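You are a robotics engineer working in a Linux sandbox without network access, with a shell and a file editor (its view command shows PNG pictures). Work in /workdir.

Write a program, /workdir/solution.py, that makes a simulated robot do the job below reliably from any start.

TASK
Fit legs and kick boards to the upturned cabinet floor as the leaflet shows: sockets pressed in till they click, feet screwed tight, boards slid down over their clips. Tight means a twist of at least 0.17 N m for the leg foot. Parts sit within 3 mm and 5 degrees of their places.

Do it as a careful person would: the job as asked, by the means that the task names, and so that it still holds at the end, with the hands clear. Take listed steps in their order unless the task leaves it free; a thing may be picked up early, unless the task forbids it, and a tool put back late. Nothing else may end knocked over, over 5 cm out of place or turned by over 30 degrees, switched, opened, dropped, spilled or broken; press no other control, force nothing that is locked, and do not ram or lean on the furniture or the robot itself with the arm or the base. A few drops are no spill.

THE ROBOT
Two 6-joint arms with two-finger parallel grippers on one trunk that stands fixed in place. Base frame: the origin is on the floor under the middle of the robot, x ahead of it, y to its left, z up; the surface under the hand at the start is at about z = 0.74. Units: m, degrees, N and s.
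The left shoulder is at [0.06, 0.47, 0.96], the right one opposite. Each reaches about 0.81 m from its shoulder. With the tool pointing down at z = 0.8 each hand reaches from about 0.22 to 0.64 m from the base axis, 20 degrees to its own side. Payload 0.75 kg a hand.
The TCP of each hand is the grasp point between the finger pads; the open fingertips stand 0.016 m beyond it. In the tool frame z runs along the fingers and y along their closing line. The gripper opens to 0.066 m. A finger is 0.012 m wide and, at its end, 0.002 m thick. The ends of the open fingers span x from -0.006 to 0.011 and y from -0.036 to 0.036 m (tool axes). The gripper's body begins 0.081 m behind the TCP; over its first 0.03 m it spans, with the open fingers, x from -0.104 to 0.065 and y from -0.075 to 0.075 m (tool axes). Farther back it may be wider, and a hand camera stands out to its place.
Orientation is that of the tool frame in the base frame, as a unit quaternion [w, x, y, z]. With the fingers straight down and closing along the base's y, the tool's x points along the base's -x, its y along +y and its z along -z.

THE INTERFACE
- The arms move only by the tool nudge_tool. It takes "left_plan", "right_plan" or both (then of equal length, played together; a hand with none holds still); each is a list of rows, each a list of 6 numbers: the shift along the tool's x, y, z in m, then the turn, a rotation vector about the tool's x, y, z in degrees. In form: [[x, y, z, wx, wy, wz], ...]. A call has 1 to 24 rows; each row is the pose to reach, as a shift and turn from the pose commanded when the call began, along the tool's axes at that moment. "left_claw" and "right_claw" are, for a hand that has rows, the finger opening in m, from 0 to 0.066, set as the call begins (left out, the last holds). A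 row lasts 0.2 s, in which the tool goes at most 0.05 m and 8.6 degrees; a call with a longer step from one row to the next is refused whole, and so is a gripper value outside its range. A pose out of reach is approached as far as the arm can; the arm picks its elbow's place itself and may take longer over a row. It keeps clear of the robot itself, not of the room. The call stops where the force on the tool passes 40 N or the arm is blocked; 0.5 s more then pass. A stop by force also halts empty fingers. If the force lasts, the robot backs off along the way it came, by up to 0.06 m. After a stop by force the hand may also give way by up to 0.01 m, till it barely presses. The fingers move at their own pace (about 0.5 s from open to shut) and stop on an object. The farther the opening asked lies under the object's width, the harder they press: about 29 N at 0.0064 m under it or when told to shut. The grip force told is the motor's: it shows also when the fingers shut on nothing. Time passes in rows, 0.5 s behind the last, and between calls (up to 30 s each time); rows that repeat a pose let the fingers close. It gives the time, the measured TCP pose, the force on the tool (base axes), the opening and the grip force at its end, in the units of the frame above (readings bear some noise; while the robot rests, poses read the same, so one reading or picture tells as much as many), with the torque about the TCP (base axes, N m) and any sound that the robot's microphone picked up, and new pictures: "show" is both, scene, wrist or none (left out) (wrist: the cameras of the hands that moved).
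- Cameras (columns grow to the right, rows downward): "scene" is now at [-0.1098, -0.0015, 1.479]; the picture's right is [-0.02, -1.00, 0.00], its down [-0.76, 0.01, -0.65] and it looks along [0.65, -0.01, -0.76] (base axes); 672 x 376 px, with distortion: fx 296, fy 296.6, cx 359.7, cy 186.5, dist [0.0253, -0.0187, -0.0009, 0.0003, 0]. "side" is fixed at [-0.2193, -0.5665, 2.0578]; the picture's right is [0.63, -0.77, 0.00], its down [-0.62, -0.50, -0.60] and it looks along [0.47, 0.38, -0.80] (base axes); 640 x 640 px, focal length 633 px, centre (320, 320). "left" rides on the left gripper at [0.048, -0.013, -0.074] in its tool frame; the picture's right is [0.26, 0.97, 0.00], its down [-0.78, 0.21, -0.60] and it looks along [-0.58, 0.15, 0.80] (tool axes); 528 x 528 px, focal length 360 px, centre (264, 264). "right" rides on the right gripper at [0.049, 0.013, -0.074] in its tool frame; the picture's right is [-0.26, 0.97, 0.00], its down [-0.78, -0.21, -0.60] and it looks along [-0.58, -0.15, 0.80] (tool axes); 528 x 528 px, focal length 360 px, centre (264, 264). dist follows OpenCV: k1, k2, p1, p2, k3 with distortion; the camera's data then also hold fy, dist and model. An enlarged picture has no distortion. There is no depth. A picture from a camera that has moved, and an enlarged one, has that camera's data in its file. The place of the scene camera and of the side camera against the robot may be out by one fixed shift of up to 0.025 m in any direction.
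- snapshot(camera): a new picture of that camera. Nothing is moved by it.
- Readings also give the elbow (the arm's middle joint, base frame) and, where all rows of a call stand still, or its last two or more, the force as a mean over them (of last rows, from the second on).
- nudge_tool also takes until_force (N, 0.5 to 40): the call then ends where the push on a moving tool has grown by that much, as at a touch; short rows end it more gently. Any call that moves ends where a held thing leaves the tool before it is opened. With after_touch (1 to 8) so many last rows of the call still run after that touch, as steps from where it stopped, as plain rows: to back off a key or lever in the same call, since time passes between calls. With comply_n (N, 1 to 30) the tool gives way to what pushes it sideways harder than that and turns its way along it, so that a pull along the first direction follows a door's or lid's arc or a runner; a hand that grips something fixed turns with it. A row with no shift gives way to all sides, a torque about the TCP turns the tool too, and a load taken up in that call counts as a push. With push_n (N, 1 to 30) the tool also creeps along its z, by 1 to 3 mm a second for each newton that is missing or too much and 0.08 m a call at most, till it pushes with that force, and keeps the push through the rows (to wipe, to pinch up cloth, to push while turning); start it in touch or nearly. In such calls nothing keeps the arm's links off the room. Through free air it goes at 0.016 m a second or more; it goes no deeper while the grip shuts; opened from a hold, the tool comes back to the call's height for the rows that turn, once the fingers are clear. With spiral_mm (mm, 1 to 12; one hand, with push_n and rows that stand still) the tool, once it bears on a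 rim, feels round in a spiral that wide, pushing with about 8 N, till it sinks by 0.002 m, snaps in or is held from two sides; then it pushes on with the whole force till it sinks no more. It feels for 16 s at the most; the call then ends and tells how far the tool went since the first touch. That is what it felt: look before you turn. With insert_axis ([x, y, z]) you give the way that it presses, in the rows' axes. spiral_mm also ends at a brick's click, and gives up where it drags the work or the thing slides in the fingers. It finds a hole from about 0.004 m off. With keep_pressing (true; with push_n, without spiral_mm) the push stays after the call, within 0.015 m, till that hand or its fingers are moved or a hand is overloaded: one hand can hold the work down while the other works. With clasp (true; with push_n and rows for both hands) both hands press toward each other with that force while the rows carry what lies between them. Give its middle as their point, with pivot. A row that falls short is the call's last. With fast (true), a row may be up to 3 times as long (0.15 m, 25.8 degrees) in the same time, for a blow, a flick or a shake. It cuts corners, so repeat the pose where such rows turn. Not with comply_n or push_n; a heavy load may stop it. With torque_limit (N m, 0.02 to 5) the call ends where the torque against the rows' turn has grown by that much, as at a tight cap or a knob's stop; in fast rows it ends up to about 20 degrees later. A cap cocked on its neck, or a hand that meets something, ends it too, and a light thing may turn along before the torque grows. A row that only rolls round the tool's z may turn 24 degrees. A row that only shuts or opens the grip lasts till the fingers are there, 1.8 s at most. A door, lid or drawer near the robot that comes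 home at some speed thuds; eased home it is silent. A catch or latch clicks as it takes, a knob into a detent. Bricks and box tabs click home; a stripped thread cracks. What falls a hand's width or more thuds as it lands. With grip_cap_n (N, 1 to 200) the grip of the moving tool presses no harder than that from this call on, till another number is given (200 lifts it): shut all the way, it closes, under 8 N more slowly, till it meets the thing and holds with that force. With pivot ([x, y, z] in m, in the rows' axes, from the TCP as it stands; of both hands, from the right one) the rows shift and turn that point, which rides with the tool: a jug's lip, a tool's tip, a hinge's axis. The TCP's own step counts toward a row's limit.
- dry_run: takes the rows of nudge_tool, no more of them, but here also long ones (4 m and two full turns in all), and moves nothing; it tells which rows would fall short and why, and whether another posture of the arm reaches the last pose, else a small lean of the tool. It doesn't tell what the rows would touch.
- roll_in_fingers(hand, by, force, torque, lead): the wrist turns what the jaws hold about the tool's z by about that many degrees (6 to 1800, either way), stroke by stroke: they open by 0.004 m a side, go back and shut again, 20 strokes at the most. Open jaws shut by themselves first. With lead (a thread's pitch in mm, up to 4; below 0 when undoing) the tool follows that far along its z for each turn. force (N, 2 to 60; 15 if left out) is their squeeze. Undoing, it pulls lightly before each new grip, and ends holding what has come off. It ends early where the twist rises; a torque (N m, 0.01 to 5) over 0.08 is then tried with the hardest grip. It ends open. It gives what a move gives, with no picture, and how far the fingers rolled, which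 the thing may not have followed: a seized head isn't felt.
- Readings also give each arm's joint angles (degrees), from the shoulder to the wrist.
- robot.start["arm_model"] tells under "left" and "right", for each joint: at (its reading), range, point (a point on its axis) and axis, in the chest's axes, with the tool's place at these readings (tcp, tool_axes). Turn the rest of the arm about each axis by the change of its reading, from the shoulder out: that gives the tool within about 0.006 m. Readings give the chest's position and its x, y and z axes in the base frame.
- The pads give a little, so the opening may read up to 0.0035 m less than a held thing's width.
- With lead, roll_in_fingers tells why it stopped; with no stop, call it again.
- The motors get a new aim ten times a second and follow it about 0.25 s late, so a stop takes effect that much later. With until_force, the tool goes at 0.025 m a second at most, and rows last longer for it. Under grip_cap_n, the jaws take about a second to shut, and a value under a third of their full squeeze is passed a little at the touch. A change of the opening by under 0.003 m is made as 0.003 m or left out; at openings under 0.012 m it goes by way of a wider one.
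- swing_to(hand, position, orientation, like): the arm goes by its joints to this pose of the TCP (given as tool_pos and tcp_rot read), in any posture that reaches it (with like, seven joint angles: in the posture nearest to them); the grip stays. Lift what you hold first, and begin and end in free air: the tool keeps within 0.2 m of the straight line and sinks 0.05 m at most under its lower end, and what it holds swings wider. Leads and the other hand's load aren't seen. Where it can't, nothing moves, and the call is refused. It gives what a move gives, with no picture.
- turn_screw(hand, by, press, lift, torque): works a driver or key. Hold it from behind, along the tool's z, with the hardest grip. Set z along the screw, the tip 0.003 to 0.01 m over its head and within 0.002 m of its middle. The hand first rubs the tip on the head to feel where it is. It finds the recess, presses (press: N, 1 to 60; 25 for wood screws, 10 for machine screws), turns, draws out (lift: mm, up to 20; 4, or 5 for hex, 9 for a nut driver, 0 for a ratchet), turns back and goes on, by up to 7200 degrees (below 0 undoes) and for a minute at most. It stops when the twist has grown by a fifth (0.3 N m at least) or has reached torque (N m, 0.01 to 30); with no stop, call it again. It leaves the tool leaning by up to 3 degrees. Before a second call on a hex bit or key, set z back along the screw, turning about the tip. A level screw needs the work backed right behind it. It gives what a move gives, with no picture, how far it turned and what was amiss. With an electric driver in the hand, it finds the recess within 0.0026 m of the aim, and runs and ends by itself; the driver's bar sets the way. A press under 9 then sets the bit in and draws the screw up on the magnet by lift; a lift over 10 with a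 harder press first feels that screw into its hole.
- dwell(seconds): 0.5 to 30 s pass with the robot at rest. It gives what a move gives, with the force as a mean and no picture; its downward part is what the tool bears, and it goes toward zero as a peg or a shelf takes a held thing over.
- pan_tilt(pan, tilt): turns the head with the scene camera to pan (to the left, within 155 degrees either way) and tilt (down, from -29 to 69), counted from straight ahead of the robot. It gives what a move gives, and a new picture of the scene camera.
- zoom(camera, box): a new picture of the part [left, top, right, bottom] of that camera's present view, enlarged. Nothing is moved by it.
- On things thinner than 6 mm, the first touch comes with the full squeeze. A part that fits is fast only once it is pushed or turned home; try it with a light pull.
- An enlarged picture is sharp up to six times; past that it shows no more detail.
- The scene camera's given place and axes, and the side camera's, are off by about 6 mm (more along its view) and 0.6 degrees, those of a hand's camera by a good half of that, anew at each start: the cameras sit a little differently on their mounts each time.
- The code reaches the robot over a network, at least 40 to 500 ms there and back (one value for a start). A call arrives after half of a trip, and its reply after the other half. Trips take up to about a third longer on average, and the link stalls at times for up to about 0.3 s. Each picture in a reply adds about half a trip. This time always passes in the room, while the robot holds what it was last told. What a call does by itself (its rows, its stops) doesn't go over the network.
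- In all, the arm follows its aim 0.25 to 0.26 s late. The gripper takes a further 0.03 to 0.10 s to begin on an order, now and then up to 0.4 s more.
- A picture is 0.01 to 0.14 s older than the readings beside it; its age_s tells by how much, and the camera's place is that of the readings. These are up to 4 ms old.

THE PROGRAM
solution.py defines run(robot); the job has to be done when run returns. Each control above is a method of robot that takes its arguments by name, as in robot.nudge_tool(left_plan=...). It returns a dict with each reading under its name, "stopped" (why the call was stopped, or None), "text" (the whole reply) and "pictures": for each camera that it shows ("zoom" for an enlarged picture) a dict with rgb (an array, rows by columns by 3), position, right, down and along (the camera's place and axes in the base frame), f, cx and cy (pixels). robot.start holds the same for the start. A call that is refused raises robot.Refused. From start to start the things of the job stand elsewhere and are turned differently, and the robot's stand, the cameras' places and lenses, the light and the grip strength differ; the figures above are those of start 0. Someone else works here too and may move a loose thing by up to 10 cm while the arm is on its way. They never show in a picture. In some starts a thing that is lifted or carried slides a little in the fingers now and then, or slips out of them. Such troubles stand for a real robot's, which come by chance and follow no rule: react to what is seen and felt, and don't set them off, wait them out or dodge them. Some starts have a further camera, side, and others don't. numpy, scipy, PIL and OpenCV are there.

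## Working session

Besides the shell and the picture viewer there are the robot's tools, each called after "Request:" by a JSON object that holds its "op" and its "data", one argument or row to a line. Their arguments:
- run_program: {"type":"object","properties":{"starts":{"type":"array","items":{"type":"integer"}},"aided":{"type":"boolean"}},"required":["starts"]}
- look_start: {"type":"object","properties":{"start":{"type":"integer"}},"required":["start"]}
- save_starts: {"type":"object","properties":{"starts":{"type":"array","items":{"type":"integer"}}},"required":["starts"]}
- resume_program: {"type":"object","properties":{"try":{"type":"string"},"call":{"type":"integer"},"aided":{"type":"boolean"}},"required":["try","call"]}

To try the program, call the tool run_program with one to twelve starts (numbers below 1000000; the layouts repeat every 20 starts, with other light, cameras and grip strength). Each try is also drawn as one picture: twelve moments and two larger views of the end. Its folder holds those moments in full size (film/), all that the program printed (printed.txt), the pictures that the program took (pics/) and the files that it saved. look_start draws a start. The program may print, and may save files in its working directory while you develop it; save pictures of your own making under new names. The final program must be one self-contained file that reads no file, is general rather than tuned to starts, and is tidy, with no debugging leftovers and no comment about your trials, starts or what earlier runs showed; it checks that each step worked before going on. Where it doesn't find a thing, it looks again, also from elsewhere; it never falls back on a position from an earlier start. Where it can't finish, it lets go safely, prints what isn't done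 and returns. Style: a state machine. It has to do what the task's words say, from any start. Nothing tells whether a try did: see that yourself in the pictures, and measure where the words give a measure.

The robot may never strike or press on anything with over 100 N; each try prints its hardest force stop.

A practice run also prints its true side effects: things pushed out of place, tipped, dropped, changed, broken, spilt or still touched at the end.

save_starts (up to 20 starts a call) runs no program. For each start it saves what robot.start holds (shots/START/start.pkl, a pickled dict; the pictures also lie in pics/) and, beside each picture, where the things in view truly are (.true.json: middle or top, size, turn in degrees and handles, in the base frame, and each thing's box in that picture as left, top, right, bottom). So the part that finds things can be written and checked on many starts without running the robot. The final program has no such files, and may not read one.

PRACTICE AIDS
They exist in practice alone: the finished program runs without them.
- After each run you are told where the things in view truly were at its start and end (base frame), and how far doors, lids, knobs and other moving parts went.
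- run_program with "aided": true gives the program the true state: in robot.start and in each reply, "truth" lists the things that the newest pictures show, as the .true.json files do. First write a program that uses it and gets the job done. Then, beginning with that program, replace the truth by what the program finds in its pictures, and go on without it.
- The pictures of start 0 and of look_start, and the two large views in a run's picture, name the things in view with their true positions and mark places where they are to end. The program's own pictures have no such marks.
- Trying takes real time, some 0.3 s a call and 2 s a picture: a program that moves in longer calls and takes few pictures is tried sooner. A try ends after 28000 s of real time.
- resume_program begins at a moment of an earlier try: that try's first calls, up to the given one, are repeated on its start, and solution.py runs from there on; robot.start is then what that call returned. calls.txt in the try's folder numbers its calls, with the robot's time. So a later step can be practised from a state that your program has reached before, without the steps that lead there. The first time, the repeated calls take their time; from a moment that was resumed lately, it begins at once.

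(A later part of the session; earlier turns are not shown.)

```bash
cd /workdir; ls runs/035_start92 runs/035_start92/pics | head -30; cat src/p8_skills.py
```

```text
runs/035_start92:
calls.txt
film
film.png
pics
printed.txt
solution.py

runs/035_start92/pics:
000_left.json
000_left.png
000_right.json
000_right.png
000_scene.json
000_scene.png
000_side.json
000_side.png
003_scene.json
003_scene.png
004_zoom.json
004_zoom.png
005_zoom.json
005_zoom.png
009_left.json
009_left.png
011_left.json
011_left.png
014_left.json
014_left.png
016_left.json
# ---------------------------------------------------------------- skills

ROOM = 40 * MM
PITCH = 3 * MM
TIGHT_TWIST = 0.33
FINE_BLURS = 1.5, 1.0, 0.5, 0.3, 0.2
STAGGER = 13 * MM
SNAP_FORCES = 12, 18, 24, 29, 34


class Hand(Arm):
    """An arm at work among the things on the bench.

    Fine moves steer the load, whose pose in the tool is the hold, or else the bare tool.
    The nose is the point of it that matters most.
    """

    def __init__(self, robot, side):
        super().__init__(robot, side)
        self.world = self.load = self.width = None
        self.hold, self.nose = np.eye(4), PAD
        self.bias, self.parked = np.zeros(6), False

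    # Moving about

    def room(self, path):
        """The clearance of the hand and its load in each of these postures."""
        tools = self.tool_at(path)
        gaps = arm_clearance(self.world, self, tools, self.opening, [self.load], most=ROOM)
        if self.load:
            points = apply(tools @ self.hold, self.load.kind.skin)
            gaps = np.minimum(gaps, clearance(self.world, points, [self.load], most=ROOM))
        return gaps

    def crowding(self, path):
        if np.isnan(path).any():
            return np.inf
        gaps = self.room(path)
        return np.mean((1 - gaps / ROOM) ** 4) + 10 * (gaps < 3 * MM).sum()

    def ascent(self, joints, height):
        """The freest way up from a posture."""
        tool = self.tool_at(joints)
        rises = np.linspace(0, 1, 7)[:, None] * (height - tool[2, 3])
        if rises[-1] < 5 * MM:
            return joints[None]
        inward = (self.shoulder - tool[:3, 3]) * [1, 1, 0]
        ways = [self.solve(np.array([pose(rise * (UP + lean * unit(inward))) @ tool for rise in rises]), SLACK)
                for lean in (0, 0.3, 0.7, 1.2)]
        ways.append(joints - rises / np.linalg.norm(inward) * [0, 1, 0, 0, 0, 0])
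        stretches = [max(0, 1 - way[-1, 2] / (28 * DEG)) for way in ways]
        return ways[np.argmin([self.crowding(way) + 0.01 * k + 0.3 * stretches[k] for k, way in enumerate(ways)])]

    def travel(self, goal, claw=None):
        """Go to a posture over the top of everything."""
        if np.isnan(goal).any():
            raise Trouble(f"the {self.side} arm cannot reach that far")
        options, self.parked = [], False
        for height in (0.9, 0.95, 1.0, 1.06):
            up, down = self.ascent(self.joints, height), self.ascent(goal, height)
            tucked = [np.r_[way[-1, 0], self.rest[1:3], 0, self.rest[4], way[-1, 5]] for way in (up, down)]
            for via in ([], tucked[1:], tucked):
                corners = np.array([up[-1], *via, down[-1]])
                crowding = self.crowding(np.linspace(corners[:-1], corners[1:], 14).reshape(-1, 6)) * len(corners)
                options.append((crowding + 0.002 * len(options), [*up[1:], *np.repeat(corners, 2, 0), *down[-2::-1]]))
                if crowding < 0.002:
                    break
            if min(option[0] for option in options) < 0.02:
                break
        self.follow(min(options, key=lambda option: option[0])[1], claw)

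    def lift(self, height=0.04):
        """Go straight up as far as the arm reaches, and with a load till that is out of what it stands in."""
        if self.load:
            self.load.frame = self.frame
            tops = [thing.corners[:, 2].max() for thing in self.world.touching(self.load) if thing.kind is not CARDS]
            height = max(height, max(tops, default=0) + 0.012 - self.load.corners[:, 2].min())
        path = self.solve(np.array([raised(self.tool, rise) for rise in np.arange(6 * MM, height + 3 * MM, 6 * MM)]), SLACK)
        self.follow([self.joints, *itertools.takewhile(lambda joints: np.isfinite(joints[0]), path)])

    def park(self):
        if not self.parked:
            self.travel(self.rest)
            self.swing(self.rest)
            self.parked = True

    def grasp(self, claw):
        self.send([self.aim] * 4, claw)

    # Fine moves

    @property
    def frame(self):
        return self.tool @ self.hold

    def postures(self, frames):
        joints = self.solve(np.asarray(frames) @ inverse(self.hold), SLACK)
        if np.isnan(joints).any():
            raise Trouble(f"the {self.side} arm cannot reach that far")
        return joints

    def stroke(self, frame, distances, way=-1, force=0.0, along=UP):
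        """Aims that lead through these distances from a pose, going away (1) or toward it (-1)."""
        joints = self.postures([pose(distance * along) @ frame for distance in (*distances, distances[-1] + 5 * MM)])
        rates = joints[-1] - joints[-2]
        self.sense = way * np.sign(rates) * (abs(rates) > 0.075 * DEG)
        return [one + self.lead(one, self.sense) + self.bias + self.yield_to(one, -force * along, self.tip(frame))
                for one in joints[:-1]]

    def glide(self, frames):
        """Aims that lead smoothly through these poses."""
        joints = self.postures(frames)
        senses = np.clip(np.gradient(joints, axis=0) / (0.6 * DEG), -1, 1)
        return [one + self.lead(one, sense) + self.bias for one, sense in zip(joints, senses)]

    def tip(self, frame):
        return apply(frame, self.nose[None])[0]

    def offset(self, frame):
        """How far the nose lies and is turned from where this pose would have it."""
        return np.r_[self.tip(self.frame) - self.tip(frame), pose_step(self.frame @ inverse(frame))[3:]]

    def sunk(self, frame):
        return -self.offset(frame)[2]

    def astray(self, frame, by=4 * MM):
        return np.linalg.norm(self.offset(frame)[:2]) > by

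    def under(self, frame):
        """This pose, moved level to where the nose now is."""
        return pose(self.offset(frame)[:3] * [1, 1, 0]) @ frame

    def learn(self, frame, gain):
        errors = np.nan_to_num(self.solve(frame @ inverse(self.hold), SLACK) - self.joints)
        bias = self.bias + gain * errors
        self.bias = bias / max(1, abs(bias).max() / (2.5 * DEG))

    def learn_line(self, frame, gain):
        """Learn from the nose's level offset and turn alone."""
        offset = self.offset(frame)
        self.learn(pose(-offset[:3] * [1, 1, 0]) @ spun(self.frame, self.tip(self.frame), turn("z", -offset[5] / DEG)), gain)

    def line_up(self, frame, distance, within, tries, along=UP):
        """Dip toward a pose again and again, learning where to aim, till the nose stops on its line."""
        goal = pose(distance * along) @ frame
        for _ in range(tries):
            self.send(self.stroke(goal, [8 * MM] * 2, 1, along=along)
                      + self.stroke(goal, np.array([7, 5.5, 4, 2.5, 1, 0, 0, 0]) * MM, along=along))
            offset, first = self.offset(goal), not self.bias.any()
            lever = self.load.kind.shape.high[0] if self.load else 0.02
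            aligned = np.linalg.norm([*np.cross(offset[:3], along), offset[:3] @ along / 3, offset[5] * lever]) < within
            self.learn(goal, 0.9 if first else 0.3 if aligned else 0.5)
            if aligned:
                break

    # Taking and leaving

    def sight(self, thing):
        """Measure a resting thing from close by, trying the poses in which it looks alike from afar."""
        kind, shape, world = thing.kind, thing.kind.shape, self.world
        view, others = self.look(thing.corners, 20 * MM), screens(world.things, thing)
        guesses = [thing.frame]
        if kind in (CLIPS, TRIMS) and not thing.seat:
            guesses += turned(shape, thing.frame, (90, 180, 270) if kind.upright(thing.frame) else (180,))
        if kind in (FEET, *BOARDS) and kind.upright(thing.frame) and not world.on_floor(thing):
            guesses.append(raised(thing.frame, 2 * BENCH_Z + POCKET - 2 * thing.corners[:, 2].min()))
        step = 1.5 * MM / np.linalg.norm((thing.corners - thing.middle)[:, :2], axis=1).max() / DEG
        found = [locate(shape, view, turned(shape, guess, np.arange(-4, 5) * step), disc(15 * MM, 1.2 * MM), LEVEL, others, 2)
                 for guess in guesses]
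        leaning = [fit_leaning(shape, frame, view, others) for frame, share in found if share > 0.2]
        frame, share = max(found + [(frame, share - 0.07) for frame, share in leaning], key=lambda one: one[1])
        if 0.25 < share < 0.55:
            ray = (thing.middle - view.eye) / (thing.middle - view.eye)[2]
            heights = np.outer(np.arange(-14, 15, 3.5) * MM, ray)
            perched = locate(shape, view, [frame], (heights[:, None] + disc(7 * MM, 1.2 * MM)).reshape(-1, 3), FREE, others, 6)
            frame, share = perched if perched[1] > max(share + 0.15, 0.55) else (frame, share)
        if share < 0.36:
            world.dismiss(thing)
            raise Trouble(f"a {kind.name} is not where it was")
        if kind is FEET:
            frame = frame @ turn("z", -pose_step(inverse(thing.frame) @ frame)[5] / DEG)
        thing.frame = by_bore(frame, view, others) if kind is POSTS else frame

    def approach(self, pick):
        """Hover over a thing and measure it; whether it lies as the pick supposes."""
        before = pick.thing.frame
        self.travel(self.solve(backed(before @ pick.approach, HOVER)), pick.opening)
        self.sight(pick.thing)
        return (np.array(gap(before, pick.thing.frame)) < (6 * MM, 6 * DEG)).all()

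    def take(self, pick):
        """Close on a thing from the hover above it."""
        goal = pick.thing.frame @ pick.approach
        self.bias, back = np.zeros(6), unit(UP - goal[:3, 2])
        within = (pick.opening - pick.width) / 6
        self.line_up(goal, 22 * MM, within, 3, back)
        self.send(self.stroke(goal, np.array([17, 12, 8, 5, 3, 1.5, 0, 0, 0]) * MM, along=back))
        if self.offset(goal)[:3] @ back > 5 * MM:
            raise Trouble(f"the fingers did not get down beside the {pick.thing.kind.name}")
        if np.linalg.norm(self.offset(goal)[:3] * [1, 1, 0.7]) > within:
            self.learn(goal, 0.6)
            self.line_up(goal, 0, within, 2, back)
        self.grasp(0)
        if abs(self.opening + 0.6 * MM - pick.width) > 3 * MM:
            self.grasp(pick.opening)
            raise Trouble(f"the fingers did not close on the {pick.thing.kind.name}")
        self.load, self.width, self.nose = pick.thing, pick.width, np.zeros(3)
        self.load.loosen()
        self.hold = step_pose(pose_step(inverse(self.tool) @ goal) * [1, 0, 1, 0, 1, 0]) @ inverse(pick.grip)

    def relabel(self, change):
        """Take the load to lie turned by this change, under which it looks alike."""
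        self.hold, self.load.origin = self.hold @ change, self.load.origin @ change

    def unload(self):
        thing, self.load.frame = self.load, self.frame
        self.load, self.hold, self.nose = None, np.eye(4), PAD
        return thing

    def check_load(self):
        if self.load and self.opening < self.width - 6 * MM:
            lost = self.unload()
            self.world.things.remove(lost)
            raise Trouble(f"a {lost.kind.name} slipped out of the fingers")

    def measure_load(self):
        """Find how the load lies in the fingers, between which it may slide and swivel; give the view of it."""
        self.check_load()
        shape, tool, frame = self.load.kind.shape, self.tool, self.frame
        view, pad = self.look(apply(frame, shape.corners)), apply(tool, PAD[None])[0]
        tool, frame = self.tool, self.frame
        shifts = disc(12 * MM, 1.2 * MM)[:, [0, 2, 1]] @ tool[:3, :3].T
        merit, found, share = -np.inf, frame, 0.0
        for angles in (range(-9, 10, 3), [*range(-36, -9, 3), *range(12, 37, 3)]):
            for angle in angles if share < 0.55 else ():
                guess = spun(frame, pad, step_pose(np.r_[0, 0, 0, tool[:3, 1] * angle * DEG]))
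                fit = locate(shape, view, [guess], shifts, FREE, tries=2, blurs=FINE_BLURS)
                moved = pose_step(pose(-PAD) @ inverse(tool) @ fit[0] @ inverse(self.hold) @ pose(PAD))
                doubt = abs(moved) @ [4, 15, 3, 0.3, 0.15, 0.3 * (self.load.kind is not FEET)]
                if fit[1] - doubt > merit:
                    merit, (found, share) = fit[1] - doubt, fit
        if share < 0.33:
            raise Trouble(f"the {self.load.kind.name} was not made out in the fingers")
        self.hold, self.load.frame = inverse(tool) @ found, found
        return view

    def feel_load(self):
        """Check the load after a touch; a long one swivels easily and is measured again."""
        if self.load.kind in (*BOARDS, TRIMS):
            self.measure_load()
        self.check_load()

    def let_go(self):
        """Open the fingers and draw them up from the load."""
        self.unload()
        self.grasp(self.width + 10 * MM)
        self.lift(0.035)

    def set_down(self, frame):
        """Stand the load on a free spot."""
        thing, self.nose = self.load, np.zeros(3)
        self.travel(self.postures(raised(frame, 0.03)))
        self.check_load()
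        with contextlib.suppress(Trouble):
            self.measure_load()
        self.bias = np.zeros(6)
        self.line_up(frame, 5 * MM, 2.5 * MM, 2)
        self.send(self.stroke(frame, np.array([3.5, 2, 0.5, -1, -2.5, -2.5]) * MM))
        self.let_go()
        thing.frame, thing.score = frame, 0.6

    def abandon(self):
        """Lower the load onto whatever is under it, and let go."""
        height = apply(self.frame, self.load.kind.shape.corners)[:, 2].min() - BENCH_Z
        with contextlib.suppress(Trouble):
            self.send(self.stroke(self.frame, -np.linspace(0, height, 20)), until_force=6)
        self.let_go()

    def withdraw(self):
        """Get clear of whatever the hand is at; a load that does not come up with it is let go."""
        with contextlib.suppress(Trouble):
            self.check_load()
        if not self.load:
            self.send([self.aim] * 4, self.opening + 8 * MM, grip_cap_n=200)
            return self.lift()
        try:
            self.lift()
        except Trouble:
            self.let_go()

    # Fitting

    def viewpoint(self, entry, guide, mouth):
        """A posture near the entry in which the hand's camera sees most of a guide's mouth past the load."""
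        if self.load.kind in BOARDS:
            moves = np.array(list(itertools.product(range(-100, 101, 25), (-20, -40, -60, -90, 30), (16, 30, 75)))) * MM
            moves = moves @ entry[:3, :3].T
        else:
            moves = np.array(list(itertools.product(*[(0, -20, 20, -45, 45)] * 2, (16, 30)))) * MM
        tools = np.array([pose(move) @ entry for move in moves]) @ inverse(self.hold)
< truncated lines 332-357 >
...ive the load's pose at the entry that suits them best, and their mouths."""
        start = raised(self.world.home(seat), seat.depth)
        rates, errors, mouths = [], [], []
        for guide in self.world.guides(seat):
            mouth = self.world.mouth(seat, guide)
            self.travel(self.viewpoint(start, guide, mouth))
            view = self.measure_load()
            if seat.kind is POSTS and by_bore(self.frame, view)[2, 2] < 0:
                self.relabel(flipped(POST, (1, 0, 0)))
                raise Trouble("the post is held upside down")
            moved = self.measure_guide(guide, mouth)
            mouths.append((mouth, apply(moved, mouth[None])[0]))
            firm = guide.frame[None, :2, 1] if guide.kind in BOARDS else np.eye(2)
            rates += [*firm @ np.c_[np.eye(2), np.cross(UP, mouth - start[:3, 3])[:2]], [0, 0, 0.02]]
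            errors += [*firm @ (mouths[-1][1] - mouth)[:2], 0.02 * heading(moved)]
        if not mouths:
            raise Trouble(f"there is nothing to hold the {seat.kind.name}")
        x, y, angle = np.linalg.lstsq(rates, errors)[0]
        rise = np.mean([seen[2] - planned[2] for planned, seen in mouths])
        entry = shift(x, y, rise) @ spun(start, start[:3, 3], turn("z", angle / DEG))
        return entry, [(apply(inverse(start), planned[None])[0] * [1, 1, 0], seen) for planned, seen in mouths]

    def peck(self, entry):
        """Dip the nose into its guide; whether it went in. A socket's pegs are tight from the start."""
        hint, enough = np.array((1.0, 2.3) if self.load.kind is SOCKETS else (1.5, 4.5)) * MM
        self.send(self.stroke(entry, [8 * MM] * 2, 1) + self.stroke(entry, np.arange(7, -5, -1.5) * MM)
                  + self.stroke(entry, [-5.5 * MM] * 3, force=1.0))
        self.feel_load()
        if hint < self.sunk(entry) <= 4.5 * MM and not self.astray(entry):
            self.send(self.stroke(self.under(entry), np.array([-1.5, -3, -4, -4, -4]) * MM - self.sunk(entry), force=3.0))
            self.feel_load()
        return self.sunk(entry) > enough and not self.astray(entry)

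    def probe(self, entry, reach, guided=False):
        """Peck at an entry, and then round about it; give the pose at which the nose went in, or None.

        The aim is learnt in free air, unless the load is already in a guide.
        """
        spokes = [shift()] * 3 + [shift(reach * np.cos(angle), reach * np.sin(angle)) for angle in np.arange(5) * 0.8 * np.pi]
        for aim in np.array(spokes) @ entry:
            if not guided:
                self.line_up(aim, 3.5 * MM, 1.4 * MM, 3)
            if self.peck(aim):
                return aim
            if guided:
                self.learn_line(aim, 0.4)
        return None

    def thread_rails(self, seat, entry, mouths, reach):
        """Bring a board in from the side and its rails over their clips in turn; give its pose at the second, or None."""
        options = []
        for (early, first), (late, second) in (mouths, mouths[::-1]):
            roll = max(STAGGER - (first[2] - second[2]), 0) / (early[0] - late[0]) / DEG
            rolled = entry @ turn("y", roll)
            cost = strain(self, raised(rolled, 0.02) @ inverse(self.hold)) + (roll / 2) ** 2
            options.append((cost, rolled, ((early, first), (late, second))))
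        _, rolled, order = min(options, key=lambda option: option[0])
        for number, (self.nose, mouth) in enumerate(order):
            stage = pose(mouth - self.tip(rolled)) @ rolled
            if number == 0:
                self.send(self.stroke(stage @ seat.aside(6, 20), [12 * MM] * 3))
                self.line_up(stage @ seat.aside(3, 6), 3 * MM, 2.5 * MM, 3)
            found = self.probe(stage, reach, guided=number > 0)
            if found is None:
                return None
        return pose(self.tip(found) - self.tip(entry)) @ entry

    def touch_boards(self, entry):
        """Set the leaning trim's tips on the boards; give the entry at the height that is felt."""
        rim = leaning(entry, -4.5, 0)
        self.line_up(rim, 5 * MM, 2 * MM, 3)
        self.send(self.stroke(rim, np.r_[3.5:-6:-1.5, -5.5, -5.5] * MM))
        self.feel_load()
        entry = raised(entry, -self.sunk(rim))
        self.send(self.stroke(rim, np.array([0, 4, 8, 8]) * MM, 1))
        return entry

    def spread_boards(self, entry, pull):
        """Draw the boards' tops apart with the leaning trim's inner walls; whether it then sinks between them."""
        start, end, upright_bias = leaning(entry, 6, 2.3), leaning(entry, -pull, 4), self.bias
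        ramp = self.tip(start) - self.tip(end)
        self.line_up(raised(end, 12 * MM), 6 * MM, 1.2 * MM, 4, unit(ramp))
        self.send(self.stroke(start, np.array([12, 12, 8, 5, 2.5, 1]) * MM)
                  + self.stroke(end, np.r_[1:0:11j, 0, 0] * np.linalg.norm(ramp), along=unit(ramp)))
        self.bias = upright_bias
        self.send(self.stroke(end, np.array([0, -1.5, -3, -4, -4, -4]) * MM, force=1.5))
        return self.sunk(end) > 2 * MM

    def hook_trim(self, entry, pull):
        """Bring the trim over the boards' ends leaning, and right it on the way down; give its entry, or None."""
        self.nose = TRIM_TIPS
        self.send(self.glide([leaning(entry, -4.5, -14, lean) for lean in np.linspace(0, TRIM_LEAN, 5)]))
        for _ in range(3):
            entry = self.touch_boards(entry)
            if self.spread_boards(entry, pull):
                frames = [leaning(entry, -pull + (pull - 3) * share, 8 + 3 * share + 6 * share ** 3, TRIM_LEAN * (1 - share))
                          for share in np.linspace(0, 1, 13)]
                self.send(self.glide(frames) + self.stroke(frames[-1], np.array([-1, -2, -2]) * MM))
                self.feel_load()
                return entry if self.sunk(entry) > 10 * MM else None
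            self.send(self.stroke(leaning(entry, -pull, 0), np.array([-2, 2, 8, 8]) * MM, 1))
            self.feel_load()
        return None

    def enter(self, seat):
        """Bring the load into its guides, searching wider each time; give its pose at their mouths."""
        self.bias = np.zeros(6)
        for reach, pull in ((0.7 * MM, 4.5), (1.3 * MM, 5.5), (1.9 * MM, 6.5)):
            entry, mouths = self.survey_seat(seat)
            if seat.kind in BOARDS:
                found = self.thread_rails(seat, entry, mouths, reach)
            elif seat.kind is TRIMS:
                found = self.hook_trim(entry, pull)
            else:
                found = self.probe(entry, reach)
            if found is not None:
                return found
            self.send(self.stroke(entry, np.linspace(-self.sunk(entry), 10 * MM, 6), 1)
                      + self.stroke(entry @ seat.aside(6, 20), [10 * MM] * 2, 1))
        raise Trouble(f"the {seat.kind.name} would not go in")

    def slide(self, entry, depth, steered=False):
        """Go down along a guide, pushing harder only where it sticks; whether the depth was reached.

        If steered, the hand holds to the line within the guide's play.
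        """
        step = (12 if steered else 20) * MM
        while self.sunk(entry) < depth - 2.5 * MM:
            before = self.sunk(entry)
            self.learn_line(entry, 0.4 * steered)
            for force in (0, 4, 9):
                heights = -np.linspace(self.sunk(entry), min(before + step, depth), 7)
                self.send(self.stroke(entry, np.r_[heights, heights[-1]], force=force))
                if self.astray(entry, 6 * MM):
                    raise Trouble("the hand was pushed off its line")
                if self.sunk(entry) > min(before + 0.4 * step, depth - 2.5 * MM):
                    break
            else:
                return False
        return True

    def clicked(self):
        return "snap" in self.heard or "click" in self.heard

    def press(self, entry, depth, forces):
        """Press home, harder and harder till there is a click; give the depth that was reached."""
        line = self.under(entry)
        with contextlib.suppress(Trouble):
            for force in itertools.takewhile(lambda _: not self.clicked(), forces):
                self.send(self.stroke(line, [-depth] * 3, force=force))
        reached = self.sunk(entry)
        self.send(self.stroke(self.frame, [0] * 2))
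        return reached

    def settle(self, goal):
        """Dip the load within its guides' play till it lands on this pose; a board's length counts most."""
        self.nose = apply(inverse(self.hold), PAD[None])[0]
        weights = (1, 0.3, 0) if self.load.kind in BOARDS else (0.7, 0.7, 0)
        for _ in range(7):
            self.send(self.stroke(goal, [7 * MM] * 2, 1) + self.stroke(goal, np.array([6, 4.5, 3, 1.5, 0.3, -0.7, -0.7, -0.7]) * MM))
            if np.linalg.norm(self.offset(goal)[:3] @ goal[:3, :3] * weights) < 0.45 * MM:
                break
            self.learn_line(goal, 0.6)

    def lower(self, seat, entry):
        """Take the load down its guides along the line of this pose; give how far short of its berth it stays."""
        depth, steered = entry[2, 3] - self.world.berth(seat)[2, 3], seat.kind in (*BOARDS, TRIMS)
        if seat.kind is SOCKETS:
            self.press(entry, depth, SNAP_FORCES)
            if not self.clicked():
                raise Trouble("the socket did not click")
            return 0.0
        down = self.slide(entry, depth, steered)
        if not down:
            self.measure_load()
            ledge = self.sunk(entry)
            if ledge < depth - 6 * MM and self.probe(raised(entry, -ledge), 0.8 * MM, guided=True) is not None:
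                down = self.slide(entry, depth, steered)
        if down and steered:
            self.settle(raised(entry, -depth))
        return depth - (self.sunk(entry) if steered else self.press(entry, depth, (3,)))

    def leave(self, seat, frame):
        """Let go of the load, which stands in a seat in this pose."""
        self.check_load()
        thing = self.load
        thing.seat, thing.fast = seat, seat.kind is SOCKETS
        try:
            self.let_go()
        finally:
            thing.frame = frame

    def fit(self, seat, twin):
        """Set the load into a seat, turned by one of its symmetries."""
        self.heard = ""
        self.relabel(inverse(twin))
        short = self.lower(seat, self.enter(seat) @ seat.ease)
        if short > (40 if seat.kind is TRIMS else 3.5) * MM:
            raise Trouble(f"the {seat.kind.name} stuck on its way down")
        self.leave(seat, raised(self.world.berth(seat), short * (seat.kind is TRIMS)))

    def reseat(self, pick):
        """Lift a fitted board or trim a little, and set it down where it is at ease."""
        thing, seat = pick.thing, pick.thing.seat
        move = inverse(thing.frame) @ self.world.home(seat) @ seat.ease
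        self.approach(pick)
        goal = thing.frame @ move
        self.take(pick)
        self.settle(goal)
        self.leave(seat, self.world.home(seat))

    # Making fast

    def gauge(self, thing, least=0.3):
        """Measure how far above its seat a thing stands; NaN if it does not show there."""
        shape, home = thing.kind.shape, self.world.home(thing.seat)
        view = self.look(np.r_[thing.corners, apply(home, shape.corners)], 12 * MM)
        others = screens([other for other in self.world.things if other.seat or other.kind is not thing.kind], thing)
        heights = np.arange(-2 * MM, max(thing.frame[2, 3] - home[2, 3], thing.seat.short) + 8 * MM, 1.2 * MM)
        shifts = (disc(2.5 * MM, 1.2 * MM)[:, None] + np.outer(heights, UP)).reshape(-1, 3)
        frame, share = locate(shape, view, [home], shifts, UPRIGHT, others, 4, slack=(3 * MM, 3 * DEG))
        offset = frame[:3, 3] - home[:3, 3]
        if share < least or np.linalg.norm(offset[:2]) > 5.5 * MM:
            return np.nan
        thing.frame, thing.twist = raised(home, max(offset[2], 0)), heading(inverse(home) @ frame) * (thing.kind is TRIMS)
        return offset[2]

    def tamp(self, thing, tool):
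        """Push a thing down with the shut fingertips, and feel and see that it is home."""
        depth = thing.frame[2, 3] - self.world.home(thing.seat)[2, 3]
        self.travel(self.postures(raised(tool, 0.03)), 0)
        self.bias, self.heard = np.zeros(6), ""
        self.line_up(tool, 6 * MM, 2 * MM, 2)
        self.slide(tool, depth)
        felt = abs(self.press(tool, depth, SNAP_FORCES if thing.kind is SOCKETS else (5, 10)) - depth) < 3.5 * MM
        self.lift()
        self.grasp(OPEN)
        rise = self.gauge(thing)
        if not (felt if np.isnan(rise) else rise < 2 * MM):
            raise Trouble(f"the {thing.kind.name} is not home")

    def turn_wheel(self, tools, squeeze):
        """Pinch a wheel so lightly that it can slip, turn it, and come back open; give the twist at the end."""
        stride = 2 if tilt_of(tools[0]) < 11 and len(tools) > 12 else 1
        aims, twist = self.glide(tools)[::stride], 0.0
        with contextlib.suppress(Trouble):
            self.send(aims[:1] * 6 + aims + aims[-1:] * 2, 0, grip_cap_n=squeeze, fast=stride > 1)
            twist = self.moment[2]
        reached = abs(self.postures(tools) - self.joints).sum(1).argmin()
        back = self.glide(tools[::-1])[len(tools) - 1 - reached::2 * stride] + self.glide(tools[[0, 0]])
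        self.send([self.aim] * 3 + back, OPEN, grip_cap_n=200, fast=True)
        self.learn(tools[0], 0.3)
        return twist

    def screw(self, foot, sweep):
        """Wind a foot down with a light pinch, and tighten it with a firm one."""
        home, swept = pose(wheel_of(self.world.home(foot.seat))), SWEEP_STEP * np.arange(len(sweep))
        hovers = raised(pose(wheel_of(foot.frame)) @ sweep, 0.03)
        first = (strain(self, hovers) + swept / 360).argmin()
        self.travel(self.postures(hovers[first]), OPEN)
        self.bias, lowest, idle, squeeze = np.zeros(6), np.inf, 0, 12
        while idle < 900 + 2 * swept[-1]:
            rise = self.gauge(foot)
            if np.isnan(rise):
                raise Trouble("the foot was not made out on its post")
            tools = raised(home @ sweep, np.maximum(rise - swept / 360 * PITCH, 0))
            if lowest == np.inf:
                descent = self.stroke(tools[first], np.array([20, 12, 6, 3, 0, 0]) * MM)
                self.send(descent + self.glide(tools[[*range(first, 0, -1), 0, 0]]))
            lowest, idle = (rise, 0) if rise < lowest - 0.7 * MM else (lowest, idle + max(swept[-1], 120))
            twist = max(self.turn_wheel(tools[:7], squeeze) for _ in range(2)) if rise < 1.2 * MM or idle > 350 else 0
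            if twist > TIGHT_TWIST and rise < 2.5 * MM:
                return self.lift()
            if twist > TIGHT_TWIST / 2:
                squeeze, idle = min(squeeze + 2, 24), idle - swept[-1] / 2
            else:
                self.turn_wheel(tools, 7 if idle > 350 else 4)
        raise Trouble("the foot would not screw down")
```

View /workdir/runs/035_start99/film.png

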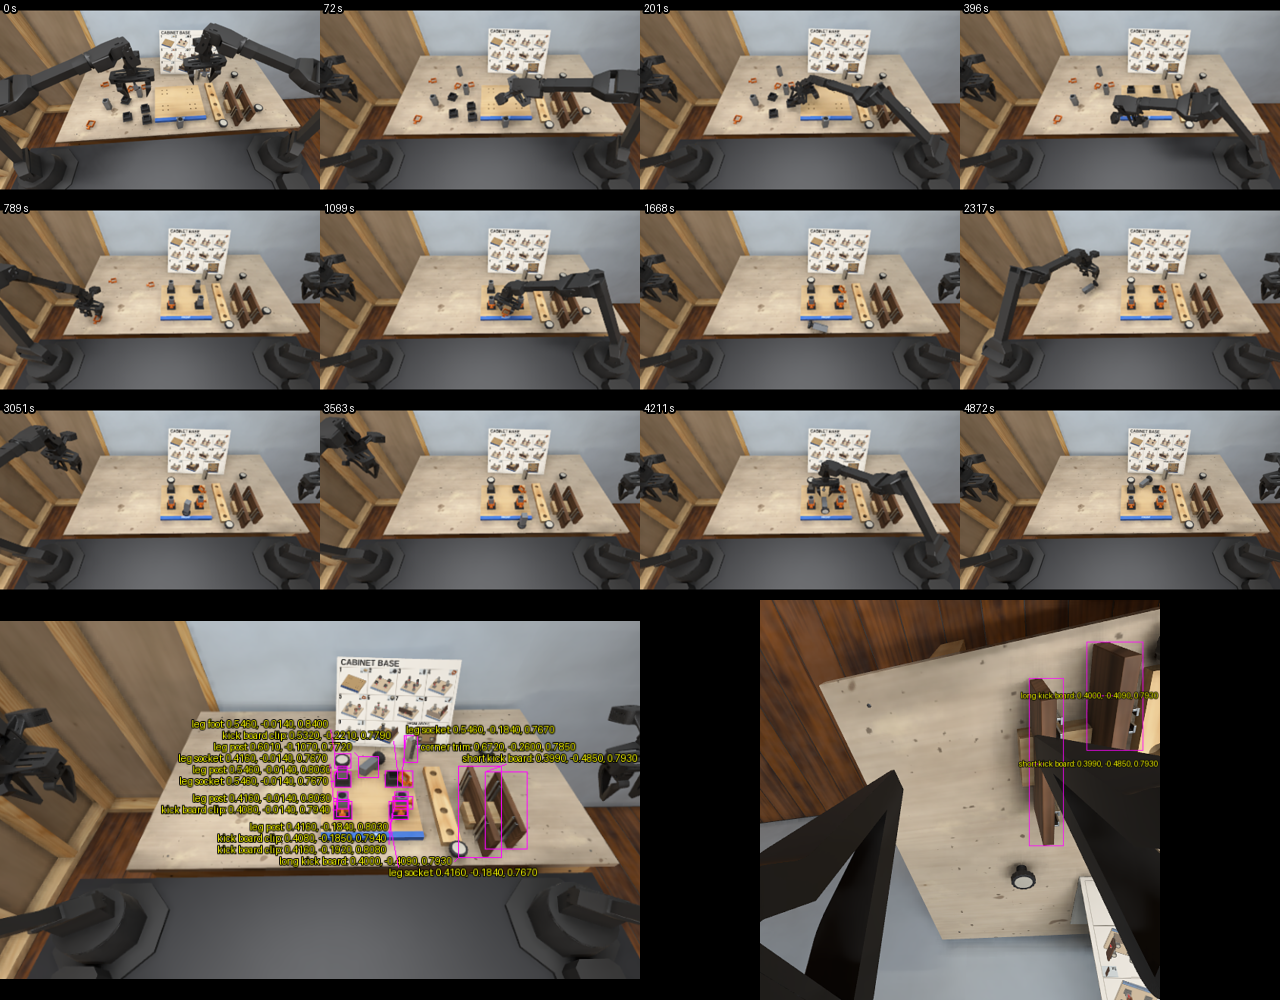

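```bash
cd /workdir && head -5 runs/035_start99/calls.txt | cut -c1-300; grep -n -i "stop\|force on\|left the tool" runs/035_start99/calls.txt | cut -c1-260 | head -20; ls runs/035_start99/film; ls runs/035_start99/pics | wc -l; cat src/p4_arm.py
```

```text
1 2.4 s swing_to
2 4.6 s swing_to
3 5.8 s pan_tilt
4 5.9 s zoom
5 6.1 s zoom
00_0s.png
01_72s.png
02_201s.png
03_396s.png
04_789s.png
05_1099s.png
06_1668s.png
07_2317s.png
08_3051s.png
09_3563s.png
10_4211s.png
11_4872s.png
1180


# ---------------------------------------------------------------- arms

UPPER_ARM = np.array([0.06, 0.0, 0.30])
FOREARM = 0.30
HAND_LENGTH = 0.1997
FLANGE = axis_turn(1, np.pi / 2)
JOINT_LOW = np.array([-170, -98, 19, -170, 7, -170]) * DEG
JOINT_HIGH = np.array([170, 69.3, 152, 170, 123, 170]) * DEG
SLACK = np.array([2, 2, 6, 2, 2, 2]) * DEG
OPEN = 0.066


def chain(shoulder, joints):
    """Tool poses, and each joint's point and axis, for joint angles (..., 6)."""
    joints = np.asarray(joints, float)
    links = (None, None, UPPER_ARM, np.array([FOREARM, 0, 0]), None, None)
    point = np.broadcast_to(shoulder, joints.shape[:-1] + (3,))
    frame, points, axes = np.eye(3), [], []
    for k, axis in enumerate((2, 1, 1, 0, 1, 0)):
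        if links[k] is not None:
            point = point + frame @ links[k]
        frame = frame @ axis_turn(axis, joints[..., k] - (np.pi / 2 if k == 2 else 0))
        points.append(point)
        axes.append(frame[..., axis])
    tool = np.zeros(joints.shape[:-1] + (4, 4))
    tool[..., :3, :3] = frame @ FLANGE
    tool[..., :3, 3] = point + HAND_LENGTH * frame[..., 0]
    tool[..., 3, 3] = 1
    return tool, np.stack(points, -2), np.stack(axes, -2)


def joints_for(shoulder, tool):
    """Elbow-up joint angles for tool poses (..., 4, 4); NaN where out of reach."""
    wrist = tool[..., :3, 3] - HAND_LENGTH * tool[..., :3, 2] - shoulder
    upper, crank = np.linalg.norm(UPPER_ARM), np.arctan2(UPPER_ARM[0], UPPER_ARM[2])
    cosine = ((wrist ** 2).sum(-1) - upper ** 2 - FOREARM ** 2) / (2 * upper * FOREARM)
    bend = np.arccos(np.where(abs(cosine) < 1, cosine, np.nan))
    waist = np.arctan2(wrist[..., 1], wrist[..., 0])
    lift = (np.arctan2(np.hypot(wrist[..., 0], wrist[..., 1]), wrist[..., 2]) - crank
            - np.arctan2(FOREARM * np.sin(bend), upper + FOREARM * cosine))
    forearm = axis_turn(2, waist) @ axis_turn(1, lift + bend + crank - np.pi / 2)
    rest = np.swapaxes(forearm, -1, -2) @ tool[..., :3, :3] @ FLANGE.T
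    return np.stack([waist, lift, bend + crank,
                     np.arctan2(rest[..., 1, 0], -rest[..., 2, 0]),
                     np.arccos(np.clip(rest[..., 0, 0], -1, 1)),
                     np.arctan2(rest[..., 0, 1], rest[..., 0, 2])], -1)


class Arm:
    """One arm: calibrated kinematics, and control that makes up for sag and friction."""

    STIFFNESS = np.array([200.0, 280.0, 235.0, 47.0, 125.0, 35.0])
    TOLERANCE = np.array([0.025, 0.03, 0.04, 0.07, 0.06, 0.12]) * DEG

    def __init__(self, robot, side):
        self.robot, self.side = robot, side
        self.sign = 1 if side == "left" else -1
        self.mirror = np.array([-self.sign, 1, 1, -self.sign, 1, -self.sign])
        start = robot.start
        self.shoulder = np.array(start["arm_model"][side]["point"][1]) + [0, 0, 0.96]
        self.offsets, self.base, self.heard = np.zeros(6), np.eye(4), ""
        self.read(start)
        self.given_mount = inverse(self.tool) @ camera_pose(start["pictures"][side])
        self.mount = self.given_mount
        self.lens = start["pictures"][side]
        self.aim = self.wanted = self.joints.copy()
        self.sense = np.zeros(6)
        self.rest = self.solve(shift(0.25, 0.55 * self.sign, 1.05) @ TOOL_DOWN)

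    def read_tool(self, reply):
        return quaternion_pose(reply[self.side + "_tool_pos"], reply[self.side + "_tcp_rot"])

    def read(self, reply):
        """Take in a reply, merging its rounded readings into fine joint angles."""
        rough = np.delete(reply[self.side + "_joint angles"], 2) * DEG * self.mirror
        tool, points, axes = chain(self.shoulder, rough)
        told = self.read_tool(reply)
        elbow_rate = np.cross(axes, points[2] - points).T * [1, 1, 0, 0, 0, 0]
        rates = np.r_[np.cross(axes, tool[:3, 3] - points).T, elbow_rate, axes.T, np.eye(6)]
        errors = np.r_[told[:3, 3] - tool[:3, 3], reply[self.side + "_elbow"] - points[2],
                       pose_step(told @ inverse(tool))[3:], np.zeros(6)]
        weights = np.repeat([7.0, 3.5, 1.0, 1.0, 1.0], 3)
        self.joints = rough + np.linalg.lstsq(rates * weights[:, None], errors * weights)[0]
        self.force = np.array(reply[self.side + "_ft_force"])
        self.moment = np.array(reply[self.side + "_moment"])
        self.opening = reply[self.side + "_finger_gap"]
        self.heard += reply.get("heard", "")

    def tool_at(self, joints):
        return self.base @ chain(self.shoulder, joints + self.offsets)[0]

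    @property
    def tool(self):
        return self.tool_at(self.joints)

    def look(self, points=None, margin=10 * MM):
        """A picture from the hand's camera, whole or enlarged about these points."""
        if points is None:
            picture = self.robot.snapshot(camera=self.side)["pictures"][self.side]
        else:
            box = self.view_from(self.tool, self.opening).box(points, margin)
            picture = self.robot.zoom(camera=self.side, box=box)["pictures"]["zoom"]
        joints = joints_for(self.shoulder, camera_pose(picture) @ inverse(self.given_mount))
        if abs(joints - self.joints).max() < 3 * DEG:
            self.joints = joints
        return self.view_from(self.tool, self.opening, picture)

    def view_from(self, tool, opening, picture=None):
        """The camera's view past the fingers; a narrow gap between them is kept open to their very faces."""
        view = View(picture or self.lens, tool @ self.mount)
        view.screens = [(fingers(round(max(opening, 0.02), 3)), tool, 2.5 * MM)]
        return view

    def solve(self, tool, slack=0.0):
        """Joint readings that put the tool truly at these poses; NaN where none do."""
        joints = joints_for(self.shoulder, inverse(self.base) @ tool) - self.offsets
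        within = ((joints > JOINT_LOW - slack) & (joints < JOINT_HIGH + slack)).all(-1, keepdims=True)
        return np.where(within, joints, np.nan)

    def gravity(self, joints):
        tool, points, axes = chain(self.shoulder, joints)
        masses = ((0.8, 0.3 * points[1] + 0.7 * points[2], 2), (0.7, (points[2] + points[3]) / 2, 3),
                  (0.9, points[3] + tool[:3, :3] @ [-0.015, 0, 0.09], 6))
        torque = np.zeros(6)
        for mass, centre, count in masses:
            torque[:count] += (np.cross(centre - points, -9.81 * mass * UP) * axes).sum(1)[:count]
        return torque

    def edges(self, joints):
        """How far the aim must lead each joint to move it backward, and forward."""
        torque = self.gravity(joints)
        sag = -np.array([0, 0.16, 0.14, 0.65, 0.55, 0]) * torque
        friction = np.array([0.24, 0.14, 0.5, 0.18, 0.2, 0.3]) + [0, 0.08, 0, 0, 0, 0] * abs(torque)
        return np.array([sag - friction, sag + friction]) * DEG

    def lead(self, joints, sense):
        back, forth = self.edges(joints)
        return (back + forth) / 2 + sense * (forth - back) / 2

    def yield_to(self, joints, force, point, moment=(0, 0, 0)):
        """The extra aim that makes the hand exert this force at a point, and this moment."""
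        _, points, axes = chain(self.shoulder, joints + self.offsets)
        return (np.cross(axes, point - points) @ force + axes @ moment) / self.STIFFNESS

    def swing(self, joints):
        """Go to these joints by the robot's own planner, which also resets the aim."""
        aim = joints + self.lead(joints, 0)
        tool = chain(self.shoulder, aim)[0]
        reply = self.robot.swing_to(
            hand=self.side, position=tool[:3, 3].tolist(),
            orientation=np.roll(Rotation.from_matrix(tool[:3, :3]).as_quat(), 1).tolist(),
            like=np.insert(aim * self.mirror / DEG, 2, 0).tolist())
        self.aim, self.sense = aim, np.zeros(6)
        self.read(reply)

    def rows_to(self, aims, pace):
        """Split a path of joint aims into steps that a row can take."""
        rows, last = [], self.aim
        for aim in aims:
            for count in itertools.count(1):
                between = np.linspace(last, aim, count + 1)
                tools = chain(self.shoulder, between)[0]
                steps = pose_step(inverse(tools[:-1]) @ tools[1:])
                if np.linalg.norm(steps.reshape(-1, 2, 3) / [[0.046], [7.4 * DEG]], axis=2).max() < pace:
                    break
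            rows += list(between[1:])
            last = aim
        return np.array(rows)

    def send(self, aims, claw=None, **options):
        """Play joint aims as rows of the tool's motion."""
        rows, self.wanted = self.rows_to(aims, 3 if options.get("fast") else 1), aims[-1]
        if claw is not None:
            options[self.side + "_claw"] = float(np.clip(claw, 0, OPEN))
        while len(rows):
            steps = pose_step(inverse(chain(self.shoulder, self.aim)[0]) @ chain(self.shoulder, rows[:24])[0])
            steps[:, 3:] /= DEG
            count = np.argmax(np.r_[np.linalg.norm(steps[:, 3:], axis=1) > 100, True])
            reply = self.robot.nudge_tool(**{self.side + "_plan": steps[:count].tolist()}, **options)
            self.aim, rows = rows[count - 1], rows[count:]
            self.read(reply)
            if reply["stopped"] or "out of reach" in reply["text"] and abs(self.aim - self.joints).max() > 4 * DEG:
                self.aim = self.joints + self.lead(self.joints, 0)
                raise Trouble(f"the {self.side} arm was {reply['stopped'] or 'kept from its aim'}")

    def follow(self, path, claw=None, extra=0.0):
        """Run along a path of joint readings, leading each joint the way it moves."""
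        aims, last = [], self.joints
        for joints in path:
            moving = abs(joints - last) > self.TOLERANCE
            self.sense = np.where(moving, np.sign(joints - last), self.sense)
            last = np.where(moving, joints, last)
            aims.append(joints + self.lead(joints, self.sense) + extra)
        self.send(aims, claw)
```

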